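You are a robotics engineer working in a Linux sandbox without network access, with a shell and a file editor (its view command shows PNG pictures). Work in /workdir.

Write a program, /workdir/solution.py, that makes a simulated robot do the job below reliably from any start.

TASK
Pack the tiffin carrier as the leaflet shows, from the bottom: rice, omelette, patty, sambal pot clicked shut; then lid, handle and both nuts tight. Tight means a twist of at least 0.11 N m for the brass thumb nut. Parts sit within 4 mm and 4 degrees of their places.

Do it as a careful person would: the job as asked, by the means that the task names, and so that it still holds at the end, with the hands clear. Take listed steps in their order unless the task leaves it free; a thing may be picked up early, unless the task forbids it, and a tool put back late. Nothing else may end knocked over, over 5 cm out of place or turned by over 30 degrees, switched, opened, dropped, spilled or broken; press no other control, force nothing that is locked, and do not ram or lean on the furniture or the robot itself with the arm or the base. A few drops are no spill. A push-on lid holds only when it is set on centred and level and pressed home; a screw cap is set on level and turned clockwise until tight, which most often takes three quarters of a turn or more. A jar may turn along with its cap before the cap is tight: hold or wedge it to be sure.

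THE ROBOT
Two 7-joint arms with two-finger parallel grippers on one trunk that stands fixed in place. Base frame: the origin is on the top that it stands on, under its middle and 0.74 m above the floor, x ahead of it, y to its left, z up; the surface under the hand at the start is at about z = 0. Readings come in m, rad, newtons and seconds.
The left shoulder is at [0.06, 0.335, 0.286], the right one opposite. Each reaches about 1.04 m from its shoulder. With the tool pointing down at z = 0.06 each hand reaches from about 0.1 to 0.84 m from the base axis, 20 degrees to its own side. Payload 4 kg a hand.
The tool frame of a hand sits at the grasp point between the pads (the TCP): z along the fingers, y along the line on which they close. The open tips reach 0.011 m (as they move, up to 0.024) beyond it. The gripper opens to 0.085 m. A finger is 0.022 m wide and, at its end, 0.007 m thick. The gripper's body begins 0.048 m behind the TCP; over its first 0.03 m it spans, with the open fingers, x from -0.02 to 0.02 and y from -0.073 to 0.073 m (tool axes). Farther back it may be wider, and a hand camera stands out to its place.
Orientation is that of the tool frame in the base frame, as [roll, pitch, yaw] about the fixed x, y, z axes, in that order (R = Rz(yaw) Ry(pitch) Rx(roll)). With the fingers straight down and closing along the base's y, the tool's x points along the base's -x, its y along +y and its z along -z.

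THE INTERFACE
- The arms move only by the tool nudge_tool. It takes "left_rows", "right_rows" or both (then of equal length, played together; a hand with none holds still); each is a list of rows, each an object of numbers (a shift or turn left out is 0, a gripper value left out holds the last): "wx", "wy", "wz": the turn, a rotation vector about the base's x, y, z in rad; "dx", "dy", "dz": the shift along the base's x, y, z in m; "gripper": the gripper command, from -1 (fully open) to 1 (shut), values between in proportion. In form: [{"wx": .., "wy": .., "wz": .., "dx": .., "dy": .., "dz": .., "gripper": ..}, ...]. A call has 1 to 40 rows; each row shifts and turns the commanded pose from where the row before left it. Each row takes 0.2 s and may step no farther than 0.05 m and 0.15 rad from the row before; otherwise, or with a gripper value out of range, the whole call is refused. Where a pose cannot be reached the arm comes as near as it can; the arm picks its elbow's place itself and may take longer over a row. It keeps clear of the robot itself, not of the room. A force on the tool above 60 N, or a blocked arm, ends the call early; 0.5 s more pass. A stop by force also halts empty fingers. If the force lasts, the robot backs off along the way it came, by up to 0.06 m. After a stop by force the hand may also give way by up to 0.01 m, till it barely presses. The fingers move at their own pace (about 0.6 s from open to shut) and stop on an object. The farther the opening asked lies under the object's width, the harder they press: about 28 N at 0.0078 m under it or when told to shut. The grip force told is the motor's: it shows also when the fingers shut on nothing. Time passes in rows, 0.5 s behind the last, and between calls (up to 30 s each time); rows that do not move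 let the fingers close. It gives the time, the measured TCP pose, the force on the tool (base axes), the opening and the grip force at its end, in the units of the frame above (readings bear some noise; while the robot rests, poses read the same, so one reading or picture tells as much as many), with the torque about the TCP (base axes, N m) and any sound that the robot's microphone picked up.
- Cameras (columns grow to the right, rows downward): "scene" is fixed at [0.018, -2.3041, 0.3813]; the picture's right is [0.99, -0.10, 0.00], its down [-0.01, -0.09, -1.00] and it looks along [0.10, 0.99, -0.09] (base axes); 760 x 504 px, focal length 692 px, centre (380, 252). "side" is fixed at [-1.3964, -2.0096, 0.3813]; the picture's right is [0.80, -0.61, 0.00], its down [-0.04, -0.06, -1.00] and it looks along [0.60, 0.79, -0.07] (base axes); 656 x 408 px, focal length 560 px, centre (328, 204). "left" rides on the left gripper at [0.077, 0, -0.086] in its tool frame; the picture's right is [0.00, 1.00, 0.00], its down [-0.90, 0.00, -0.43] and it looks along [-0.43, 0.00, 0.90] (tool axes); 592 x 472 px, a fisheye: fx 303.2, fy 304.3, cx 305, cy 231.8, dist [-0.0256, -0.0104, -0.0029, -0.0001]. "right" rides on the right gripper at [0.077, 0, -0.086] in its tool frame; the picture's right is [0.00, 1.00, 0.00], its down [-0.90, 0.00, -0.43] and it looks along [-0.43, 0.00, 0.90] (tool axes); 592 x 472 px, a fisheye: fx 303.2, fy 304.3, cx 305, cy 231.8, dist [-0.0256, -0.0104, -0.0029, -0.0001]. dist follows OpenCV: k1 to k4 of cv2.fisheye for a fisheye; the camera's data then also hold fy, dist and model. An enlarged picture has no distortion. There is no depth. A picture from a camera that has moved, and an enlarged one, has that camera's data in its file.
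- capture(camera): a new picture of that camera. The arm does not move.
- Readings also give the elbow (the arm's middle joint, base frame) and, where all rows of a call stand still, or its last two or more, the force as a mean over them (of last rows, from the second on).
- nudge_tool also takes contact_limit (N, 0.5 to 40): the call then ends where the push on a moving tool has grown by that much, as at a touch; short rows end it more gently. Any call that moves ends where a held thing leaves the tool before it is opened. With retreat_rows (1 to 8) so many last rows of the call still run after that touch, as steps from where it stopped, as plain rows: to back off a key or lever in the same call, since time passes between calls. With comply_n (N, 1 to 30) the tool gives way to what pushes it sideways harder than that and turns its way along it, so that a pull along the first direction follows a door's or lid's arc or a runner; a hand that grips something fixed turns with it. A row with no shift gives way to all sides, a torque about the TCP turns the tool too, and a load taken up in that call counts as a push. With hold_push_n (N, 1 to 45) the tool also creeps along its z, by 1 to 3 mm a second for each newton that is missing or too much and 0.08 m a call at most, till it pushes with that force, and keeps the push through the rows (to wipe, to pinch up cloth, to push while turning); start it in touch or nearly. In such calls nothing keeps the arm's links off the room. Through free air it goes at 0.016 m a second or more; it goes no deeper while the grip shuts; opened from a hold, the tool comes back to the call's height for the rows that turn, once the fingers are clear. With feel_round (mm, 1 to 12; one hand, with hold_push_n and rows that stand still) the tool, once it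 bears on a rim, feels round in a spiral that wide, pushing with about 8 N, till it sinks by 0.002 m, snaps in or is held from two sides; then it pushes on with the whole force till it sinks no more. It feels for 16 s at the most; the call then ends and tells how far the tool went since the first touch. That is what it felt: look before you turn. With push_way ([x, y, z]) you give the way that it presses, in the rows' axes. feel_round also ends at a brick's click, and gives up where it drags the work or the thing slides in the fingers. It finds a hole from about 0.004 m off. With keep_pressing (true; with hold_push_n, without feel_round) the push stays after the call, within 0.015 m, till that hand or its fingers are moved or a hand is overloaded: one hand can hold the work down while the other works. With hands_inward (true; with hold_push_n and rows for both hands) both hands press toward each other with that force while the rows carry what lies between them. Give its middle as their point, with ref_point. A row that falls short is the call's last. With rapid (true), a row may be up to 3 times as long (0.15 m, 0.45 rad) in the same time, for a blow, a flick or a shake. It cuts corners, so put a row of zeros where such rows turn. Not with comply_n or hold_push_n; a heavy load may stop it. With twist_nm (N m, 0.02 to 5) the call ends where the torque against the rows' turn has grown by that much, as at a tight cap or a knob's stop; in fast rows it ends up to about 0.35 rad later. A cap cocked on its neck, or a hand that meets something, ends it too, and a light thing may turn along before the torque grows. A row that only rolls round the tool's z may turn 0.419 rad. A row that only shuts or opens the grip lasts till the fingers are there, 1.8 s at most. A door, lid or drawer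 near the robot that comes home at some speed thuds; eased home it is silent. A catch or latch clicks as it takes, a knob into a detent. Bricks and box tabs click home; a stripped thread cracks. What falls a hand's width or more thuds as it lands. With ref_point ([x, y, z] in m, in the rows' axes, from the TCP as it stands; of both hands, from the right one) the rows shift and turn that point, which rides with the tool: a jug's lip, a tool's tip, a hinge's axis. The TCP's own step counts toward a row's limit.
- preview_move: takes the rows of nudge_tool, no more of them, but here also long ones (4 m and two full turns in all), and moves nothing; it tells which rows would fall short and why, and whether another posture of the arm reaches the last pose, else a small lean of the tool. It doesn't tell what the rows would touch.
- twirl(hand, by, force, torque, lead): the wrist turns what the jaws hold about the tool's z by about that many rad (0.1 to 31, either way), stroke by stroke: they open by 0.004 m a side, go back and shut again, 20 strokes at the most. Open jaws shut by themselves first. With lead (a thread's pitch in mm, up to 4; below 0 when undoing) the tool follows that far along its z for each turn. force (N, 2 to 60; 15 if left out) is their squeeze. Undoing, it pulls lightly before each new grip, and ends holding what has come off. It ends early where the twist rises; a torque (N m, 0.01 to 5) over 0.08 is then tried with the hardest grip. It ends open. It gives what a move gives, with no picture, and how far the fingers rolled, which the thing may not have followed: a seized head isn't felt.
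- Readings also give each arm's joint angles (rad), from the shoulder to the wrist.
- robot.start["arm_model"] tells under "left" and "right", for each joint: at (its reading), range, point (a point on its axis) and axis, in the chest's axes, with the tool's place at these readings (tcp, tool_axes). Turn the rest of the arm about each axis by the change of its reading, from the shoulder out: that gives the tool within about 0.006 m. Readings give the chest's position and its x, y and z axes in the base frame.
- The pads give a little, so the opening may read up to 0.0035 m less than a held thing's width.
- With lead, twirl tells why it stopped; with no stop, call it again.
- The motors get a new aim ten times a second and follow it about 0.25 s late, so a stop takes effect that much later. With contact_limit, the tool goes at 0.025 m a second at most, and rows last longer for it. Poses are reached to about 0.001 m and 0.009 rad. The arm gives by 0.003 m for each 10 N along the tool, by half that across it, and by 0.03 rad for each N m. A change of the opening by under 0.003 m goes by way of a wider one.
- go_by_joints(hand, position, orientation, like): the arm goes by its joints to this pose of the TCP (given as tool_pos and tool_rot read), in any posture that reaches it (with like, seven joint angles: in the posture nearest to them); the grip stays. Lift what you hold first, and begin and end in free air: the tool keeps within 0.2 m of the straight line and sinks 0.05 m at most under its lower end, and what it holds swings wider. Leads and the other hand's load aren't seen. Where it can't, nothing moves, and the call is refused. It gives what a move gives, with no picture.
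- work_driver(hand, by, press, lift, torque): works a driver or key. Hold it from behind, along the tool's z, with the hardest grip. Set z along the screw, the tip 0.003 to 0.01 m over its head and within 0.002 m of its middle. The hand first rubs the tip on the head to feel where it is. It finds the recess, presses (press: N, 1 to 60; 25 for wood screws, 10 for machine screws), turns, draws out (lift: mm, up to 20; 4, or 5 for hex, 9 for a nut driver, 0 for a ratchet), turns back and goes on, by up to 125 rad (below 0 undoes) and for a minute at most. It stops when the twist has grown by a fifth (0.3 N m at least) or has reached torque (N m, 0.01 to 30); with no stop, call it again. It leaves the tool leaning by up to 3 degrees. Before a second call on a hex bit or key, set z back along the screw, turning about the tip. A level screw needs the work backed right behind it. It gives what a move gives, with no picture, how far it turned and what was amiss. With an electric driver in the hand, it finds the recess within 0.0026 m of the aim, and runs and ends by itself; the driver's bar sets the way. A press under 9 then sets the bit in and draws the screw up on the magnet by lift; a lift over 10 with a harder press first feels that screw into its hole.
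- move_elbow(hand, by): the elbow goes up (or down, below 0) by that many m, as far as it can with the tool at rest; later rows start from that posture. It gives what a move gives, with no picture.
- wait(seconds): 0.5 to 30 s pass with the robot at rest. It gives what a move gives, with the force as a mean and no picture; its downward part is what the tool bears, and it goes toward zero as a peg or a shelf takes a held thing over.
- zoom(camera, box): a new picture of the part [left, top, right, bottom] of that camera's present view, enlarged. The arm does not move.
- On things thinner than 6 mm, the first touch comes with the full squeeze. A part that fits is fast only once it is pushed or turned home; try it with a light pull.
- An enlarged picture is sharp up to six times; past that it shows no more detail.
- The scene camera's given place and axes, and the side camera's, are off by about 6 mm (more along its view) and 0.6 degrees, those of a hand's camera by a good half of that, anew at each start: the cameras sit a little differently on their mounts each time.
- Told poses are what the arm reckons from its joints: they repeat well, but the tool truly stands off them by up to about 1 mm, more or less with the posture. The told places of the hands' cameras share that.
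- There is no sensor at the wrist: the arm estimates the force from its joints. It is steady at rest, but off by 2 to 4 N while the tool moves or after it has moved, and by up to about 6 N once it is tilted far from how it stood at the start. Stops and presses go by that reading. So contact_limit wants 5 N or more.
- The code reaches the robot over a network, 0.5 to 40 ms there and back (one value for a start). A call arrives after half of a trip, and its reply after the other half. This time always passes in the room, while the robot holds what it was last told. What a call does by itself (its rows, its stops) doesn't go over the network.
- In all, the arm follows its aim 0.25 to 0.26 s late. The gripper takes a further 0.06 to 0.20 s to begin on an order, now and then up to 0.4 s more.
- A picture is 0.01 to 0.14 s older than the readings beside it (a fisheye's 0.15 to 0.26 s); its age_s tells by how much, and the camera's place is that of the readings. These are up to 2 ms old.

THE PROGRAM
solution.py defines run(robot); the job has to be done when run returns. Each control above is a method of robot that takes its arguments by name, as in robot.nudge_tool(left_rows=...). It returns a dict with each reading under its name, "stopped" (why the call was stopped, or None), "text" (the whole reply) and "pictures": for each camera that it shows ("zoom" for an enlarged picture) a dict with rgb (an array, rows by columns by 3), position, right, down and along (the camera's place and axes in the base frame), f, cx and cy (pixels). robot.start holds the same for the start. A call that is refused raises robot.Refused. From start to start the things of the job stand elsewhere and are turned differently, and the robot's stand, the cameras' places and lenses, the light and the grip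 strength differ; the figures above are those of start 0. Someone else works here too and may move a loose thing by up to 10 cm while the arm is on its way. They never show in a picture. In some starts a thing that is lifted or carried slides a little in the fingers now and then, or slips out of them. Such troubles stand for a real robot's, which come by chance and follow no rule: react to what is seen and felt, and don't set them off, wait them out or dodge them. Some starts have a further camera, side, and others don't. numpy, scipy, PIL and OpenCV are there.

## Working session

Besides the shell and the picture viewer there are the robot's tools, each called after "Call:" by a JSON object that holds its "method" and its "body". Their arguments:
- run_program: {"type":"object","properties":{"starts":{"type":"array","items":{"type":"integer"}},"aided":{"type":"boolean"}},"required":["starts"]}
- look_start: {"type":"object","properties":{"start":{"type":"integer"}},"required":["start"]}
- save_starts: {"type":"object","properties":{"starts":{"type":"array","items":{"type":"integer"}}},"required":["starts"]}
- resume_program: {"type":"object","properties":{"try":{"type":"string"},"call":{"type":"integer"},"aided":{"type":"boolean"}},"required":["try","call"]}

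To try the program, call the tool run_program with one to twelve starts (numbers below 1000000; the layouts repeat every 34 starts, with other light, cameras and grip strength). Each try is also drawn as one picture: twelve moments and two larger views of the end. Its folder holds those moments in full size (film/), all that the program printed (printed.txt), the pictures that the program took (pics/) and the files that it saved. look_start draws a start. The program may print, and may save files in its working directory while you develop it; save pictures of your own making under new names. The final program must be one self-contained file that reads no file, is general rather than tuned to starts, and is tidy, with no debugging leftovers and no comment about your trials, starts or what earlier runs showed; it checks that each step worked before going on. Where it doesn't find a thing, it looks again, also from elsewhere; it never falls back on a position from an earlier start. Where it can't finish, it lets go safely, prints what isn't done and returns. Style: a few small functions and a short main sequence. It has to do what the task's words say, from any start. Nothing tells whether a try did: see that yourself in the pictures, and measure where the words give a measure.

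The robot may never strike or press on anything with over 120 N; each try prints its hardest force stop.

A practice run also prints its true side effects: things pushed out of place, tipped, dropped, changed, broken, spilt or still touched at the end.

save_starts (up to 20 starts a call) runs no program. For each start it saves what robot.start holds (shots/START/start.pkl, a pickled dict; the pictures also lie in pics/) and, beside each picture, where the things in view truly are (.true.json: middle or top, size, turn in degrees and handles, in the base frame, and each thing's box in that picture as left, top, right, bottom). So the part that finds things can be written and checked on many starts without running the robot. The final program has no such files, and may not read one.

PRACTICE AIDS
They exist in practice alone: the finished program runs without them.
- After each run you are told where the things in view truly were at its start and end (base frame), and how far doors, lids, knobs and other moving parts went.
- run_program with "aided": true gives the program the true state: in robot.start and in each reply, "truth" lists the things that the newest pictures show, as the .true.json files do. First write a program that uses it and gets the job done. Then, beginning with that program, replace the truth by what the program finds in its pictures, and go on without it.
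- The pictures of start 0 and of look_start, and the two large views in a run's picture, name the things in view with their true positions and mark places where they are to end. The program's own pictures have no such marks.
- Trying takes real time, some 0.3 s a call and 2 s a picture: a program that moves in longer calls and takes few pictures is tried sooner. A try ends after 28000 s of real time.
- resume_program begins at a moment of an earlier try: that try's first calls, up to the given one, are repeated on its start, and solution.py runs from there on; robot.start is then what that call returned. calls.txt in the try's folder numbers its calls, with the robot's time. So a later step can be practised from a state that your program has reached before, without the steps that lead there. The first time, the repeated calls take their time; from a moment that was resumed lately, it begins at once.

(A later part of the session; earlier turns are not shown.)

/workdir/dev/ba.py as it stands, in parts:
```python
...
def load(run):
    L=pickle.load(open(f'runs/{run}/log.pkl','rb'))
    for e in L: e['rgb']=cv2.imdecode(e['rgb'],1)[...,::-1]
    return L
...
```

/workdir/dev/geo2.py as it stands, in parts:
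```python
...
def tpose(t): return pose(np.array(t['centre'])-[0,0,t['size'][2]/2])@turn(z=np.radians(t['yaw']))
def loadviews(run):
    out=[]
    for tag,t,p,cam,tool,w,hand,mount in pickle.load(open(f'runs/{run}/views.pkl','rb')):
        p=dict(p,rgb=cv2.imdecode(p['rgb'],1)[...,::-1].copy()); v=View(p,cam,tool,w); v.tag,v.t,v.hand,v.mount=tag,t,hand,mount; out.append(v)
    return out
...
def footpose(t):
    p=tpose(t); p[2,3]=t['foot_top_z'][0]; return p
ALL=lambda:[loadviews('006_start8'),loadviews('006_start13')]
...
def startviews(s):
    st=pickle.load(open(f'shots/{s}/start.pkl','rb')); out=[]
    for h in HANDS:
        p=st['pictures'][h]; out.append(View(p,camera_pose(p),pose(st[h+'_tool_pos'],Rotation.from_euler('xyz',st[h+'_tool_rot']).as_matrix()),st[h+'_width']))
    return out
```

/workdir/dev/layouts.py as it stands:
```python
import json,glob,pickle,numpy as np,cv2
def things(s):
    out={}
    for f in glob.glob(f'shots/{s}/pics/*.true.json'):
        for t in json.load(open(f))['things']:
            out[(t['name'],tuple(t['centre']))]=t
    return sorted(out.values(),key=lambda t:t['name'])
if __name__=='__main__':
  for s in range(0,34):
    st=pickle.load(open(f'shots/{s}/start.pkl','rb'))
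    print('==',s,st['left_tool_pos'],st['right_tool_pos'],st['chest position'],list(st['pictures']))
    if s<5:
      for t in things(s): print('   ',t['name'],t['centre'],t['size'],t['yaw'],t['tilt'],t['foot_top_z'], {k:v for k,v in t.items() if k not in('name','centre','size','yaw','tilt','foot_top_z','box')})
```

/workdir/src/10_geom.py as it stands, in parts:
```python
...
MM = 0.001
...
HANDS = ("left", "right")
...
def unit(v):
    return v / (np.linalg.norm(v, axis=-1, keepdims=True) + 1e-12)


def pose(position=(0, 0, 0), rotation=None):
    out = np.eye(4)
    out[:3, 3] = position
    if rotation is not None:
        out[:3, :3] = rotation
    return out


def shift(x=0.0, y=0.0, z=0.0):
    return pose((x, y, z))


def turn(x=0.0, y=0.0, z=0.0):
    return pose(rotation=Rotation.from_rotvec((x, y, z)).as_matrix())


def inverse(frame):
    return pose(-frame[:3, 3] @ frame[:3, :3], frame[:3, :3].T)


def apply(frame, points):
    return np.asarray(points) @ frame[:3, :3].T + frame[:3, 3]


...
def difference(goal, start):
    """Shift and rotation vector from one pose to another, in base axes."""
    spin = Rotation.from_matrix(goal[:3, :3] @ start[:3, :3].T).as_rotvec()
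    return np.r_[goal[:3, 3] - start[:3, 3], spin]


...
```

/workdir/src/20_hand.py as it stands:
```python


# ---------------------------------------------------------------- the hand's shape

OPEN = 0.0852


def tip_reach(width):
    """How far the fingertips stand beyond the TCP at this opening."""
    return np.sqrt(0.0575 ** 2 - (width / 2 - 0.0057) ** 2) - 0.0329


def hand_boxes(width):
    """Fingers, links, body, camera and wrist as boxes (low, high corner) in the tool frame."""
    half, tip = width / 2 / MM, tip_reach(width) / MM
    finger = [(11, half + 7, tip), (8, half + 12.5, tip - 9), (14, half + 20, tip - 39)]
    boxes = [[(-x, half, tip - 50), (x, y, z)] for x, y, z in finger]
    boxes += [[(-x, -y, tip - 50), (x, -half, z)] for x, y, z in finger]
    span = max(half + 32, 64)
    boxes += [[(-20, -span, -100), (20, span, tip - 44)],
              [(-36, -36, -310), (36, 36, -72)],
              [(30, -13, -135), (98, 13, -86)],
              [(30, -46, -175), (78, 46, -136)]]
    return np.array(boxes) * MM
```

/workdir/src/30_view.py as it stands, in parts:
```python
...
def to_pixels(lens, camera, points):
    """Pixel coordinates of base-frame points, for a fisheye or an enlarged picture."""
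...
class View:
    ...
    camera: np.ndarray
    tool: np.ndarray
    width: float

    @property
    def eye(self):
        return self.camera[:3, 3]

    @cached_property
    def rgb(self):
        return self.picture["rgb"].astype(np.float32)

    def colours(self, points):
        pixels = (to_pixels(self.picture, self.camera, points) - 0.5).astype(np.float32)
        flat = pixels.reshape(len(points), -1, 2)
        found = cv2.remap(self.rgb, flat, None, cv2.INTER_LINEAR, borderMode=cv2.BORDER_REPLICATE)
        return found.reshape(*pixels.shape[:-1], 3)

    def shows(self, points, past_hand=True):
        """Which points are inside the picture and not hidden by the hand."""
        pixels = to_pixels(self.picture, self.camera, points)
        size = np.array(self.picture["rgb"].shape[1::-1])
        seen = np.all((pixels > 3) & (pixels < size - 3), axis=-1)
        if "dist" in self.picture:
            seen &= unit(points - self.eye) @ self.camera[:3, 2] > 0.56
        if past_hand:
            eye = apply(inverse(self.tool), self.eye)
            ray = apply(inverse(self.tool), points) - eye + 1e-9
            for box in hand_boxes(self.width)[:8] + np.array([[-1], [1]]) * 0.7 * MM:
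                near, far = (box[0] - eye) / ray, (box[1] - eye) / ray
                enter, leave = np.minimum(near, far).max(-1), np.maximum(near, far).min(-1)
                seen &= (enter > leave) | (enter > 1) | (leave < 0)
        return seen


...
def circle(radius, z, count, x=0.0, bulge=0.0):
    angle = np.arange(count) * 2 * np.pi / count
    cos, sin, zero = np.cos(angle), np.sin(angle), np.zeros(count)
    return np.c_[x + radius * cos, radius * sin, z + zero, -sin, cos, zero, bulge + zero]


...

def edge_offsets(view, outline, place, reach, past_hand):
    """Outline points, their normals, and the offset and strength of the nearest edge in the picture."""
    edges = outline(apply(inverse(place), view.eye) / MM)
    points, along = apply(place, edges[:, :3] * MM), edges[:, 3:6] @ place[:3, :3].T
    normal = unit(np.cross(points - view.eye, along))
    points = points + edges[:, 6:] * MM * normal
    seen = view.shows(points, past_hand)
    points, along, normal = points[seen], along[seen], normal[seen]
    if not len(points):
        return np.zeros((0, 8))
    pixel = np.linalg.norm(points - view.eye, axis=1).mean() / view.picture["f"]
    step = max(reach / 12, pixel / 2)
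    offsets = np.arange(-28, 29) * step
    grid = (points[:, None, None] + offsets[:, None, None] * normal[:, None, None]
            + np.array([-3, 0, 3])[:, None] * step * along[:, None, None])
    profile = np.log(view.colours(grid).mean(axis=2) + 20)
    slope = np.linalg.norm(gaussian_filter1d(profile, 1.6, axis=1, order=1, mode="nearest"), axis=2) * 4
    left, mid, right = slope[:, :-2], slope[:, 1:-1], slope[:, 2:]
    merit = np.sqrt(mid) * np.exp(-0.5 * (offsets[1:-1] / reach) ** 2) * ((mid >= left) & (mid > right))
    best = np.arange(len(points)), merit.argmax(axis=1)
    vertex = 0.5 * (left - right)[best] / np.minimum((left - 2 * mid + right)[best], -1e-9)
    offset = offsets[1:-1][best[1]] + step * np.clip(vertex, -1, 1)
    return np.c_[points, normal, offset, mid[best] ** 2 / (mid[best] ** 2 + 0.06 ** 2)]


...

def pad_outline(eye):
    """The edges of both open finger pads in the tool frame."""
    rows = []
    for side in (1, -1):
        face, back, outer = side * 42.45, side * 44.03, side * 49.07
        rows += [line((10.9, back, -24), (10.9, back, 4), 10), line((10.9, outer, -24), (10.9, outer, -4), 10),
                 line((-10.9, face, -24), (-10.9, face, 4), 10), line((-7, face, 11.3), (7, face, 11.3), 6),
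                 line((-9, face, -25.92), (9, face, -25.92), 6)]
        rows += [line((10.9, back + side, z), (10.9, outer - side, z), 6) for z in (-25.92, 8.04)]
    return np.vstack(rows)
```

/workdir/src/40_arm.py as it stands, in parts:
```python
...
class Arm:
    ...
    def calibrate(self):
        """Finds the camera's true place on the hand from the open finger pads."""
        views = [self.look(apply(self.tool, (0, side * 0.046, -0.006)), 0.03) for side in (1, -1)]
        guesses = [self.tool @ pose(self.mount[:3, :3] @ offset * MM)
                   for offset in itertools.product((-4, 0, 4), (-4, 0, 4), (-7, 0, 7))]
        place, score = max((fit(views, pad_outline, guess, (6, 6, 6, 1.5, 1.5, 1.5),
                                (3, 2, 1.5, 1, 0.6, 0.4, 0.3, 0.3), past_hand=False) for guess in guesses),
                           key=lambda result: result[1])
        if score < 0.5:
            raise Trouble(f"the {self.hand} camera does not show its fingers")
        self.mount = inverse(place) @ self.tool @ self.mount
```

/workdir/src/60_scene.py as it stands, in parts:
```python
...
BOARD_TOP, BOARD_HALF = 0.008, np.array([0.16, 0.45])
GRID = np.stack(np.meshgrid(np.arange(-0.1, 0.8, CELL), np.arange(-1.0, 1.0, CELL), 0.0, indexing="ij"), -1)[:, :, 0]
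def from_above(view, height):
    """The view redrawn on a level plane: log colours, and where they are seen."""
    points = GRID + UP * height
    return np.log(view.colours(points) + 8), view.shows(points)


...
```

View /workdir/dev/a.png

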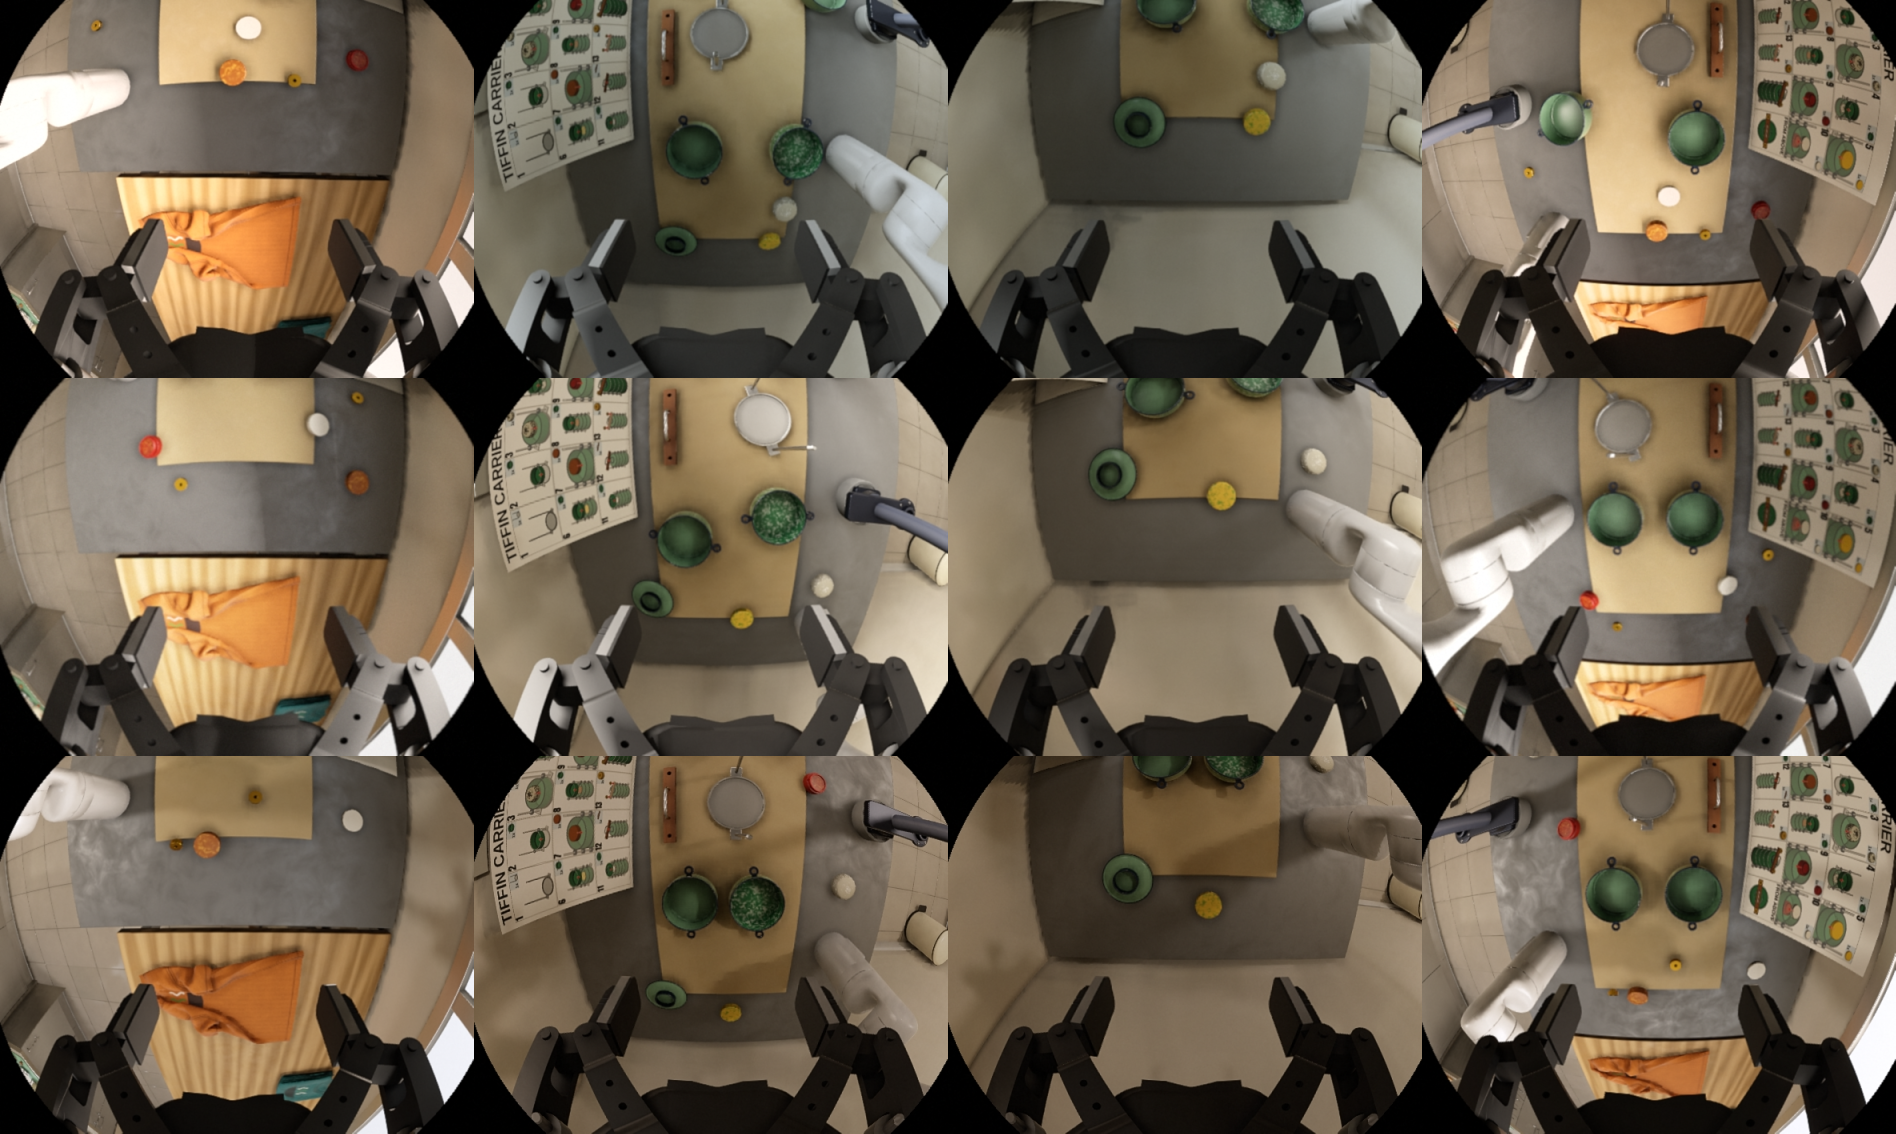

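```bash
cd /workdir && cat >> dev/geo2.py <<'EOF'
def truth_of(s):
    T=[t for t in things(s) if 'tilt' in t]; b=[t for t in T if 'board' in t['name']]
    return T,(pose((*b[0]['centre'][:2],0))@turn(z=np.radians(b[0]['yaw']+90)) if b else None)
SURV=[0,2,9,11,15,17,18,21,26,30,33]
EOF
python - <<'EOF'
exec(open('dev/geo2.py').read())
import collections
S=collections.defaultdict(list)
for s in range(34):
    T,B=truth_of(s)
    if B is None: continue
    V=startviews(s)+([v for v in loadviews(f'008_start{s}') if v.tag=='survey'] if s in SURV else [])
    for v in V:
        c,seen=from_above(v,.008); loc=np.abs(apply(inverse(B),GRID)[...,:2])
        onb=np.all(loc<BOARD_HALF-.01,-1)&seen; ont=np.any(loc>BOARD_HALF+.01,-1)&(loc[...,0]<np.where(loc[...,1]>.28,.36,.18))&(loc[...,1]<.62)&seen
        f=lambda c:np.stack([c[...,0]-c[...,1],c[...,1]-c[...,2],c[...,1]],-1)
        b,t=np.median(f(c[onb]),0),np.median(f(c[ont]),0); sc=(b-t)[:2].sum(); S['scale'].append([sc,*(b-t)[:2]/sc]); S['tabL'].append([0,0,t[2]-b[2]])
        for th in T:
            if 'board' in th['name'] or 'leaflet' in th['name']: continue
            r=th['size'][1]/2*.7; z=th['foot_top_z'][1]-.003 if 'frame' not in th['name'] else .014
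            if 'handle' in th['name']: P=apply(tpose(th),[[x,y,.014] for x in(-.055,-.045,.045,.055) for y in(-.006,0,.006)])
            else: P=np.array([[th['centre'][0]+r*q*np.cos(a),th['centre'][1]+r*q*np.sin(a),z] for a in np.arange(12)*.5236 for q in(.5,1)])
            if not v.shows(P).all() or np.hypot(*(P[0]-v.eye)[:2])>.42: continue
            m=np.median(f(np.log(v.colours(P)+8)),0); S[th['name']].append([*((m-t)[:2]/sc),m[2]-b[2]])
import matplotlib; matplotlib.use('Agg')
EOF
python - <<'EOF'
exec(open('dev/geo2.py').read())
import collections
S=collections.defaultdict(list)
for s in range(34):
    T,B=truth_of(s)
    if B is None: continue
    V=startviews(s)+([v for v in loadviews(f'008_start{s}') if v.tag=='survey'] if s in SURV else [])
    for v in V:
        c,seen=from_above(v,.008); loc=np.abs(apply(inverse(B),GRID)[...,:2])
        onb=np.all(loc<BOARD_HALF-.01,-1)&seen; ont=np.any(loc>BOARD_HALF+.01,-1)&(loc[...,0]<np.where(loc[...,1]>.28,.36,.18))&(loc[...,1]<.62)&seen
        f=lambda c:np.stack([c[...,0]-c[...,1],c[...,1]-c[...,2],c[...,1]],-1)
        b,t=np.median(f(c[onb]),0),np.median(f(c[ont]),0); sc=(b-t)[:2].sum(); S['scale'].append([sc,*(b-t)[:2]/sc]); S['tabL'].append([0,0,t[2]-b[2]])
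        for th in T:
            if 'board' in th['name'] or 'leaflet' in th['name']: continue
            r=th['size'][1]/2*.7; z=th['foot_top_z'][1]-.003 if 'frame' not in th['name'] else .014
            if 'handle' in th['name']: P=apply(tpose(th),[[x,y,.014] for x in(-.055,-.045,.045,.055) for y in(-.006,0,.006)])
            else: P=np.array([[th['centre'][0]+r*q*np.cos(a),th['centre'][1]+r*q*np.sin(a),z] for a in np.arange(12)*.5236 for q in(.5,1)])
            if not v.shows(P).all() or np.hypot(*(P[0]-v.eye)[:2])>.42: continue
            m=np.median(f(np.log(v.colours(P)+8)),0); S[th['name']].append([*((m-t)[:2]/sc),m[2]-b[2]])
im=np.full((900,1000,3),255,np.uint8); cols=[(0,0,0),(0,0,255),(0,160,0),(255,0,0),(0,200,200),(200,0,200),(200,200,0),(0,100,255),(120,120,120),(0,60,120),(150,255,150),(255,150,150)]
for i,(k,v) in enumerate(S.items()):
    v=np.array(v); print(f'{k:22s}',len(v),np.median(v,0),np.percentile(v,2,0),np.percentile(v,98,0))
    if k in('scale','tabL'): continue
    for a,b,l in v: cv2.circle(im,(int(400+a*200),int(780-b*200)),3,cols[i%12],-1)
    cv2.putText(im,k,(780,20+20*i),0,.5,cols[i%12],2)
cv2.imwrite('dev/a.png',im)
EOF
```

```text
scale                  110 [0.31 0.27 0.73] [0.21 0.19 0.69] [0.42 0.31 0.81]
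tabL                   110 [ 0.    0.   -0.34] [ 0.   0.  -0.6] [ 0.    0.   -0.09]
carrying handle        84 [ 1.21  0.98 -0.41] [ 0.8   0.48 -0.81] [ 1.51  1.63 -0.14]
enamel tin             163 [-1.14  0.75 -0.45] [-1.88  0.29 -0.8 ] [-0.6   1.12 -0.03]
rice mound             32 [-0.01  0.06  0.31] [-0.13 -0.12 -0.03] [0.06 0.25 0.51]
spring onion omelette  41 [0.39 3.4  0.19] [ 0.23  2.46 -0.04] [0.52 4.72 0.37]
brass thumb nut        87 [ 0.58  3.18 -0.02] [ 0.09  0.82 -0.54] [0.85 4.58 0.53]
potato patty           34 [ 1.1   1.55 -0.15] [ 0.62  1.21 -0.66] [1.48 2.12 0.25]
sambal pot             42 [ 2.31  0.9  -0.6 ] [ 0.91  0.02 -1.09] [3.03 1.9  0.05]
sambal pot lid         45 [-0.05 -0.07  0.43] [-0.2  -0.37  0.18] [0.03 0.08 0.67]
tiffin frame           71 [-0.04 -0.06  0.07] [-0.25 -0.57 -0.28] [0.12 0.22 0.51]
enamel lid             50 [-1.01  0.6  -0.54] [-1.36  0.47 -0.86] [-0.67  0.8  -0.27]Traceback (most recent call last):
  File "<stdin>", line 20, in <module>
ModuleNotFoundError: No module named 'matplotlib'
```

View /workdir/dev/a.png

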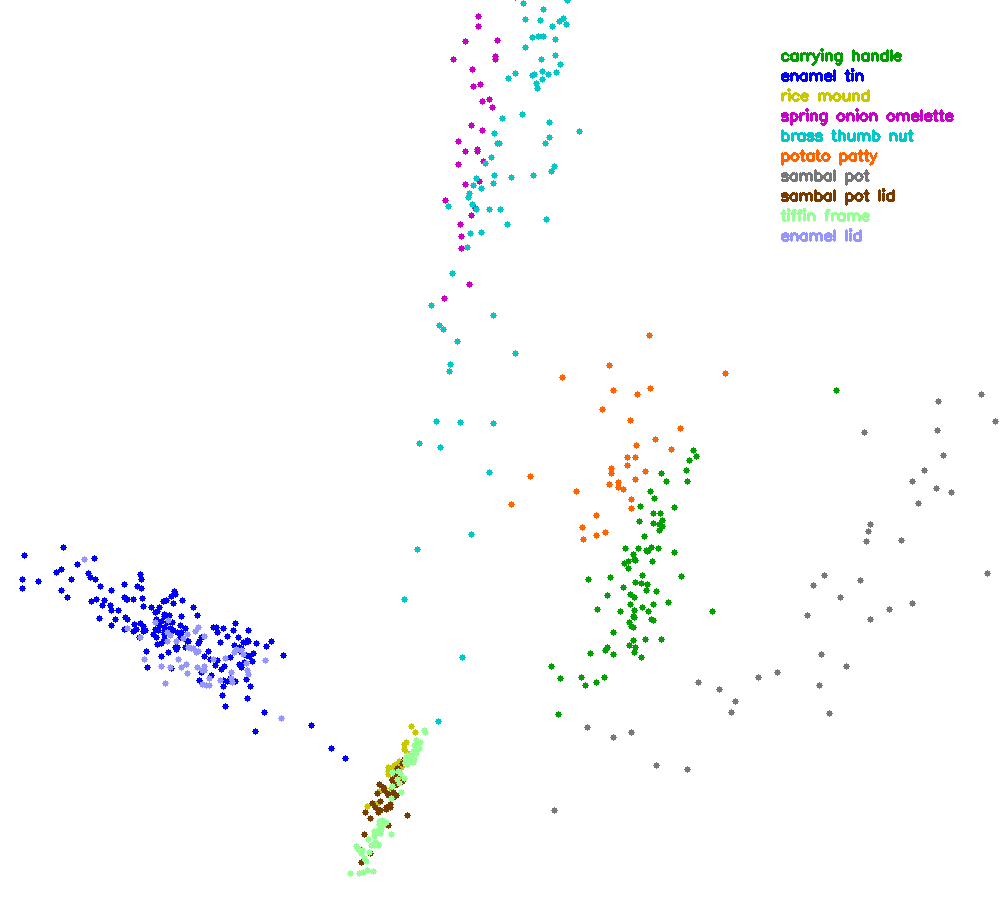

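```bash
cd /workdir && python - <<'EOF'
s=open('src/30_view.py').read()
a=s.index('    @cached_property'); b=s.index('    def shows')
s=s[:a]+'''    @cached_property
    def tones(self):
        return np.log(self.picture["rgb"].astype(np.float32) + 12)

    def colours(self, points):
        """Logarithms of the colours at these points."""
        pixels = (to_pixels(self.picture, self.camera, points) - 0.5).astype(np.float32)
        found = cv2.remap(self.tones, pixels.reshape(len(points), -1, 2), None, cv2.INTER_LINEAR,
                          borderMode=cv2.BORDER_REPLICATE)
        return found.reshape(*pixels.shape[:-1], 3)

'''+s[b:]
a=s.index('def edge_offsets'); b=s.index('def pad_outline')
s=s[:a]+'''def edge_points(view, outline, place, past_hand):
    """The visible points of an outline in the base frame, with their directions and normals."""
    edges = outline(apply(inverse(place), view.eye) / MM)
    points, along = apply(place, edges[:, :3] * MM), edges[:, 3:6] @ place[:3, :3].T
    normal = unit(np.cross(points - view.eye, along))
    points = points + edges[:, 6:] * MM * normal
    seen = view.shows(points, past_hand)
    return points[seen], along[seen], normal[seen]


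def edge_offsets(view, outline, place, reach, past_hand):
    """Outline points, their normals, and the offset and strength of the nearest edge in the picture."""
    points, along, normal = edge_points(view, outline, place, past_hand)
    if not len(points):
        return np.zeros((0, 8))
    pixel = np.linalg.norm(points - view.eye, axis=1).mean() / view.picture["f"]
    step = max(reach / 12, pixel / 2)
    offsets = np.arange(-28, 29) * step
    grid = (points[:, None, None] + offsets[:, None, None] * normal[:, None, None]
            + np.array([-3, 0, 3])[:, None] * step * along[:, None, None])
    profile = view.colours(grid).mean(axis=2)
    slope = np.linalg.norm(gaussian_filter1d(profile, 1.6, axis=1, order=1, mode="nearest"), axis=2) * 4
    left, mid, right = slope[:, :-2], slope[:, 1:-1], slope[:, 2:]
    merit = np.sqrt(mid) * np.exp(-0.5 * (offsets[1:-1] / reach) ** 2) * ((mid >= left) & (mid > right))
    best = np.arange(len(points)), merit.argmax(axis=1)
    vertex = 0.5 * (left - right)[best] / np.minimum((left - 2 * mid + right)[best], -1e-9)
    offset = offsets[1:-1][best[1]] + step * np.clip(vertex, -1, 1)
    return np.c_[points, normal, offset, mid[best] ** 2 / (mid[best] ** 2 + 0.07 ** 2)]


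def fit(views, outline, guess, slack, reaches, past_hand=True):
    """Moves an outline onto the edges in the views; returns its pose and the share of it that is borne out.

    slack is how far the guess may be off (mm and degrees, own axes); reaches are the search widths in mm.
    """
    place, slack = guess, np.array(slack) * np.repeat([MM, np.pi / 180], 3) + 1e-7
    for reach in np.array(reaches) * MM:
        found = np.vstack([edge_offsets(view, outline, place, reach, past_hand) for view in views])
        if len(found) < 8:
            return guess, 0.0
        points, normal = apply(inverse(place), found[:, :3]), found[:, 3:6] @ place[:3, :3]
        offset, strength = found[:, 6], found[:, 7]
        jacobian, step = np.c_[normal, np.cross(points, normal)], np.zeros(6)
        prior = difference(inverse(place) @ guess, np.eye(4))
        for spread in np.array([1.0, 0.7, 0.5, 0.35, 0.25]) * reach:
            weight = strength / (1 + ((offset - jacobian @ step) / spread) ** 2) ** 2 / reach ** 2
            step = np.linalg.solve(jacobian.T * weight @ jacobian + np.diag(slack ** -2.0),
                                   jacobian.T * weight @ offset + prior / slack ** 2)
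        place = place @ shift(*step[:3]) @ turn(*step[3:])
    return place, np.mean(strength * np.exp(-((offset - jacobian @ step) / (0.6 * reach)) ** 2))


def lattice(spans, step):
    """Shifts (m) that fill a box of these half sizes (mm)."""
    axes = [np.arange(-(span // size), span // size + 1) * size for span, size in zip(spans, np.broadcast_to(step, 3))]
    return np.stack(np.meshgrid(*axes), axis=-1).reshape(-1, 3) * MM


def slide(views, outline, guess, shifts, blur, past_hand=True):
    """The one of these shifts of a guess that lays the outline best on edges, and how well."""
    steps = [np.zeros((len(shifts), 1))]
    for view in views:
        points, _, normal = edge_points(view, outline, guess, past_hand)
        if len(points):
            moved, across = points + shifts[:, None], blur * MM * normal
            steps.append(np.sum((view.colours(moved + across) - view.colours(moved - across)) ** 2, axis=2))
    match = np.mean(np.hstack(steps) / (np.hstack(steps) + 0.2 ** 2), axis=1)
    return pose(shifts[match.argmax()]) @ guess, match.max()


def best(results):
    return max(results, key=lambda result: result[1])


def search(views, outline, guesses, shifts, slack, reaches, tries=3):
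    """Slides each guess about, then fits the most promising ones."""
    rough = sorted((slide(views, outline, guess, shifts, reaches[0] * 0.7) for guess in guesses), key=lambda r: -r[1])
    return best(fit(views, outline, place, slack, reaches) for place, _ in rough[:tries])


'''+s[b:]
open('src/30_view.py','w').write(s)

s=open('src/40_arm.py').read()
a=s.index('        guesses = [self.tool'); b=s.index('        if score < 0.5')
s=s[:a]+'''        shifts = lattice((11, 11, 16), (1, 1, 2)) @ views[0].camera[:3, :3].T
        rough = [slide(views, pad_outline, self.tool, part, 0.7, past_hand=False)[0] for part in np.array_split(shifts, 5)]
        place, score = best(fit(views, pad_outline, guess, (6, 6, 6, 1.5, 1.5, 1.5), (1.5, 1, 0.6, 0.4, 0.3, 0.3),
                                past_hand=False) for guess in rough)
'''+s[b:]
open('src/40_arm.py','w').write(s)

s=open('src/20_hand.py').read()
a=s.index('def hand_boxes')
s=s[:a]+'''def hand_boxes(width):
    """Fingers, links, body, camera and wrist as boxes (low, high corner) in the tool frame."""
    half, tip = width / 2 / MM, tip_reach(width) / MM
    span = max(half + 32, 64)
    finger = [(11, half + 7, tip), (8, half + 12.5, tip - 9), (14, half + 20, tip - 39), (20, span, tip - 44)]
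    boxes = [[(-x, half, tip - 75), (x, y, z)] for x, y, z in finger]
    boxes += [[(-x, -y, tip - 75), (x, -half, z)] for x, y, z in finger]
    boxes += [[(-20, -span, -100), (20, span, -46)],
              [(-36, -36, -310), (36, 36, -72)],
              [(30, -13, -135), (98, 13, -86)],
              [(30, -46, -175), (78, 46, -136)]]
    return np.array(boxes) * MM
'''
open('src/20_hand.py','w').write(s)
s=open('src/30_view.py').read()
s=s.replace("hand_boxes(self.width)[:8]","hand_boxes(self.width)[:10]")
open('src/30_view.py','w').write(s)
s=open('src/60_scene.py').read()
s=s.replace("np.log(view.colours(points) + 8)","view.colours(points)")
open('src/60_scene.py','w').write(s)
EOF
cat >> dev/geo2.py <<'EOF'
def loadspy(run):
    L=pickle.load(open(f'runs/{run}/spy.pkl','rb'))
    for n,k,e in L:
        for p in e.get('pictures',{}).values(): p['rgb']=cv2.imdecode(p['rgb'],1)[...,::-1].copy()
    return L
class Replay:
    Refused=RuntimeError
    def __init__(s,L): s.L=L; s.start=L[0][2]; s.i=0
    def __getattr__(s,name):
        def g(**k):
            s.i+=1; assert s.L[s.i][0]==name,(s.i,name,s.L[s.i][0]); return s.L[s.i][2]
        return g
EOF
python - <<'EOF'
exec(open('dev/geo2.py').read())
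import time
_fit=fit
def fit(*a,**k):
    r=_fit(*a,**k); print(round(r[1],2),end=' '); return r
for s in SURV+[7]:
    R=Replay(loadspy(f'008_start{s}'))
    for h in HANDS[:1 if s==7 else 2]:
        a=Arm(R,h); m=a.mount; t0=time.time(); a.calibrate(); d=difference(inverse(m)@a.mount,np.eye(4)); print(s,h,d[:3]*1e3,np.degrees(d[3:]),round(time.time()-t0,1))
EOF
```

```text
0.51 0.9 0.9 0.33 0.34 0 left [ 1.37  4.88 -5.42] [ 0.4   0.13 -0.22] 0.3
0.39 0.51 0.92 0.65 0.33 0 right [-2.35 -1.28 -0.38] [-0.08 -0.1   0.23] 0.2
0.53 0.5 0.97 0.31 0.29 2 left [1.29 1.51 1.47] [-0.   -0.15 -0.08] 0.2
0.49 0.93 0.93 0.34 0.3 2 right [-1.28  3.35  2.27] [ 0.39 -0.54 -0.17] 0.2
0.27 0.36 0.91 0.52 0.27 9 left [ 3.4  -1.1   0.82] [-0.36  0.03  0.16] 0.2
0.4 0.94 0.94 0.37 0.33 9 right [6.88 1.43 7.23] [ 0.02 -0.03  0.06] 0.2
0.33 0.49 0.96 0.44 0.42 11 left [3.89 0.45 0.63] [-0.1  -0.29 -0.1 ] 0.2
0.43 0.85 0.37 0.39 0.33 11 right [0.86 5.3  2.72] [0.14 0.05 0.15] 0.2
0.34 0.42 0.98 0.66 0.28 15 left [ 3.87  0.   -5.41] [ 0.21 -0.07  0.05] 0.2
0.53 0.44 0.94 0.35 0.36 15 right [-0.94  2.28  3.12] [0.16 0.02 0.15] 0.3
0.42 0.5 0.95 0.57 0.39 17 left [-1.74  1.06 -0.32] [0.04 0.32 0.17] 0.3
0.36 0.39 0.91 0.91 0.33 17 right [ 3.   -0.84  2.79] [ 0.04  0.23 -0.08] 0.3
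0.34 0.46 0.95 0.95 0.33 18 left [-0.16 -1.1   2.15] [ 0.24 -0.1   0.2 ] 0.2
0.27 0.36 0.91 0.91 0.3 18 right [-1.3  -1.29  0.53] [ 0.27  0.24 -0.06] 0.3
0.62 0.94 0.94 0.37 0.44 21 left [-1.19  3.44  1.51] [-0.05  0.03  0.08] 0.3
0.37 0.54 0.95 0.54 0.31 21 right [ 2.71 -0.08  1.46] [-0.12 -0.39 -0.23] 0.3
0.52 0.46 0.94 0.43 0.48 26 left [ 2.48  1.35 -5.04] [ 0.12 -0.02 -0.14] 0.3
0.33 0.34 0.89 0.89 0.36 26 right [ 2.47 -1.22 -4.47] [-0.06 -0.43 -0.18] 0.3
0.35 0.47 0.95 0.95 0.33 30 left [-1.67 -2.35  0.15] [-0.18  0.08  0.03] 0.2
0.56 0.92 0.92 0.36 0.45 30 right [-0.88  2.52 -0.06] [-0.02  0.02 -0.26] 0.2
0.49 0.38 0.98 0.55 0.34 33 left [-0.72  0.43 -1.62] [-0.3  -0.18 -0.16] 0.3
0.32 0.5 0.93 0.93 0.36 33 right [ 2.6  -2.2   0.93] [-0.06  0.21 -0.03] 0.2
0.33 0.53 0.95 0.84 0.31 7 left [-7.39 -0.41  0.01] [-0.01 -0.31 -0.02] 0.2
```

```bash
cd /workdir; ls; ls src dev runs; wc -l src/*.py dev/*.py; cat src/10_geom.py src/20_hand.py
```

```text
__pycache__
dev
pics
runs
shots
solution.py
src
start0
dev:
a.png
b.png
ba.py
base.py
build.sh
cal.pkl
colors.py
ex1.py
ex2.py
ex3.py
ex4.py
ex5.py
ex6.py
fing.py
geo1.py
geo2.py
harness.py
layouts.py
m0.png
m1.png
m2.png
mont.py
padfit.py
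plan.py
plan0.png
plan1.png
plan2.png
reach.py

runs:
003_start0
004_start13
004_start19
004_start4
005_start27
006_start13
006_start8
007_start13
007_start8
008_start0
008_start11
008_start15
008_start17
008_start18
008_start2
008_start21
008_start26
008_start30
008_start33
008_start7
008_start9

src:
10_geom.py
20_hand.py
30_view.py
40_arm.py
50_parts.py
60_scene.py
   72 src/10_geom.py
   24 src/20_hand.py
  208 src/30_view.py
  109 src/40_arm.py
   47 src/50_parts.py
   37 src/60_scene.py
   57 dev/ba.py
   60 dev/base.py
   39 dev/colors.py
   33 dev/ex1.py
   23 dev/ex2.py
   77 dev/ex3.py
   33 dev/ex4.py
   42 dev/ex5.py
   16 dev/ex6.py
   32 dev/fing.py
   26 dev/geo1.py
   85 dev/geo2.py
   51 dev/harness.py
   13 dev/layouts.py
   14 dev/mont.py
   45 dev/padfit.py
   21 dev/plan.py
   31 dev/reach.py
 1195 total
import itertools
from dataclasses import dataclass
from functools import cached_property

import cv2
import numpy as np
from scipy.ndimage import gaussian_filter1d
from scipy.spatial.transform import Rotation

MM = 0.001
UP = np.array([0.0, 0.0, 1.0])
HANDS = ("left", "right")


class Trouble(Exception):
    """A step did not work out."""


# ---------------------------------------------------------------- poses (4 x 4)

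def unit(v):
    return v / (np.linalg.norm(v, axis=-1, keepdims=True) + 1e-12)


def pose(position=(0, 0, 0), rotation=None):
    out = np.eye(4)
    out[:3, 3] = position
    if rotation is not None:
        out[:3, :3] = rotation
    return out


def shift(x=0.0, y=0.0, z=0.0):
    return pose((x, y, z))


def turn(x=0.0, y=0.0, z=0.0):
    return pose(rotation=Rotation.from_rotvec((x, y, z)).as_matrix())


def inverse(frame):
    return pose(-frame[:3, 3] @ frame[:3, :3], frame[:3, :3].T)


def apply(frame, points):
    return np.asarray(points) @ frame[:3, :3].T + frame[:3, 3]


def heading(frame):
    return np.arctan2(frame[1, 0], frame[0, 0])


def lean(frame):
    return np.arccos(min(1.0, abs(frame[2, 2])))


def upright(frame):
    return pose(frame[:3, 3]) @ turn(z=heading(frame))


def gap(a, b):
    """Level distance between two poses."""
    return np.linalg.norm(a[:2, 3] - b[:2, 3])


def difference(goal, start):
    """Shift and rotation vector from one pose to another, in base axes."""
    spin = Rotation.from_matrix(goal[:3, :3] @ start[:3, :3].T).as_rotvec()
    return np.r_[goal[:3, 3] - start[:3, 3], spin]


FINGERS_DOWN = turn(y=np.pi)


# ---------------------------------------------------------------- the hand's shape

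OPEN = 0.0852


def tip_reach(width):
    """How far the fingertips stand beyond the TCP at this opening."""
    return np.sqrt(0.0575 ** 2 - (width / 2 - 0.0057) ** 2) - 0.0329


def hand_boxes(width):
    """Fingers, links, body, camera and wrist as boxes (low, high corner) in the tool frame."""
    half, tip = width / 2 / MM, tip_reach(width) / MM
    span = max(half + 32, 64)
    finger = [(11, half + 7, tip), (8, half + 12.5, tip - 9), (14, half + 20, tip - 39), (20, span, tip - 44)]
    boxes = [[(-x, half, tip - 75), (x, y, z)] for x, y, z in finger]
    boxes += [[(-x, -y, tip - 75), (x, -half, z)] for x, y, z in finger]
    boxes += [[(-20, -span, -100), (20, span, -46)],
              [(-36, -36, -310), (36, 36, -72)],
              [(30, -13, -135), (98, 13, -86)],
              [(30, -46, -175), (78, 46, -136)]]
    return np.array(boxes) * MM
```

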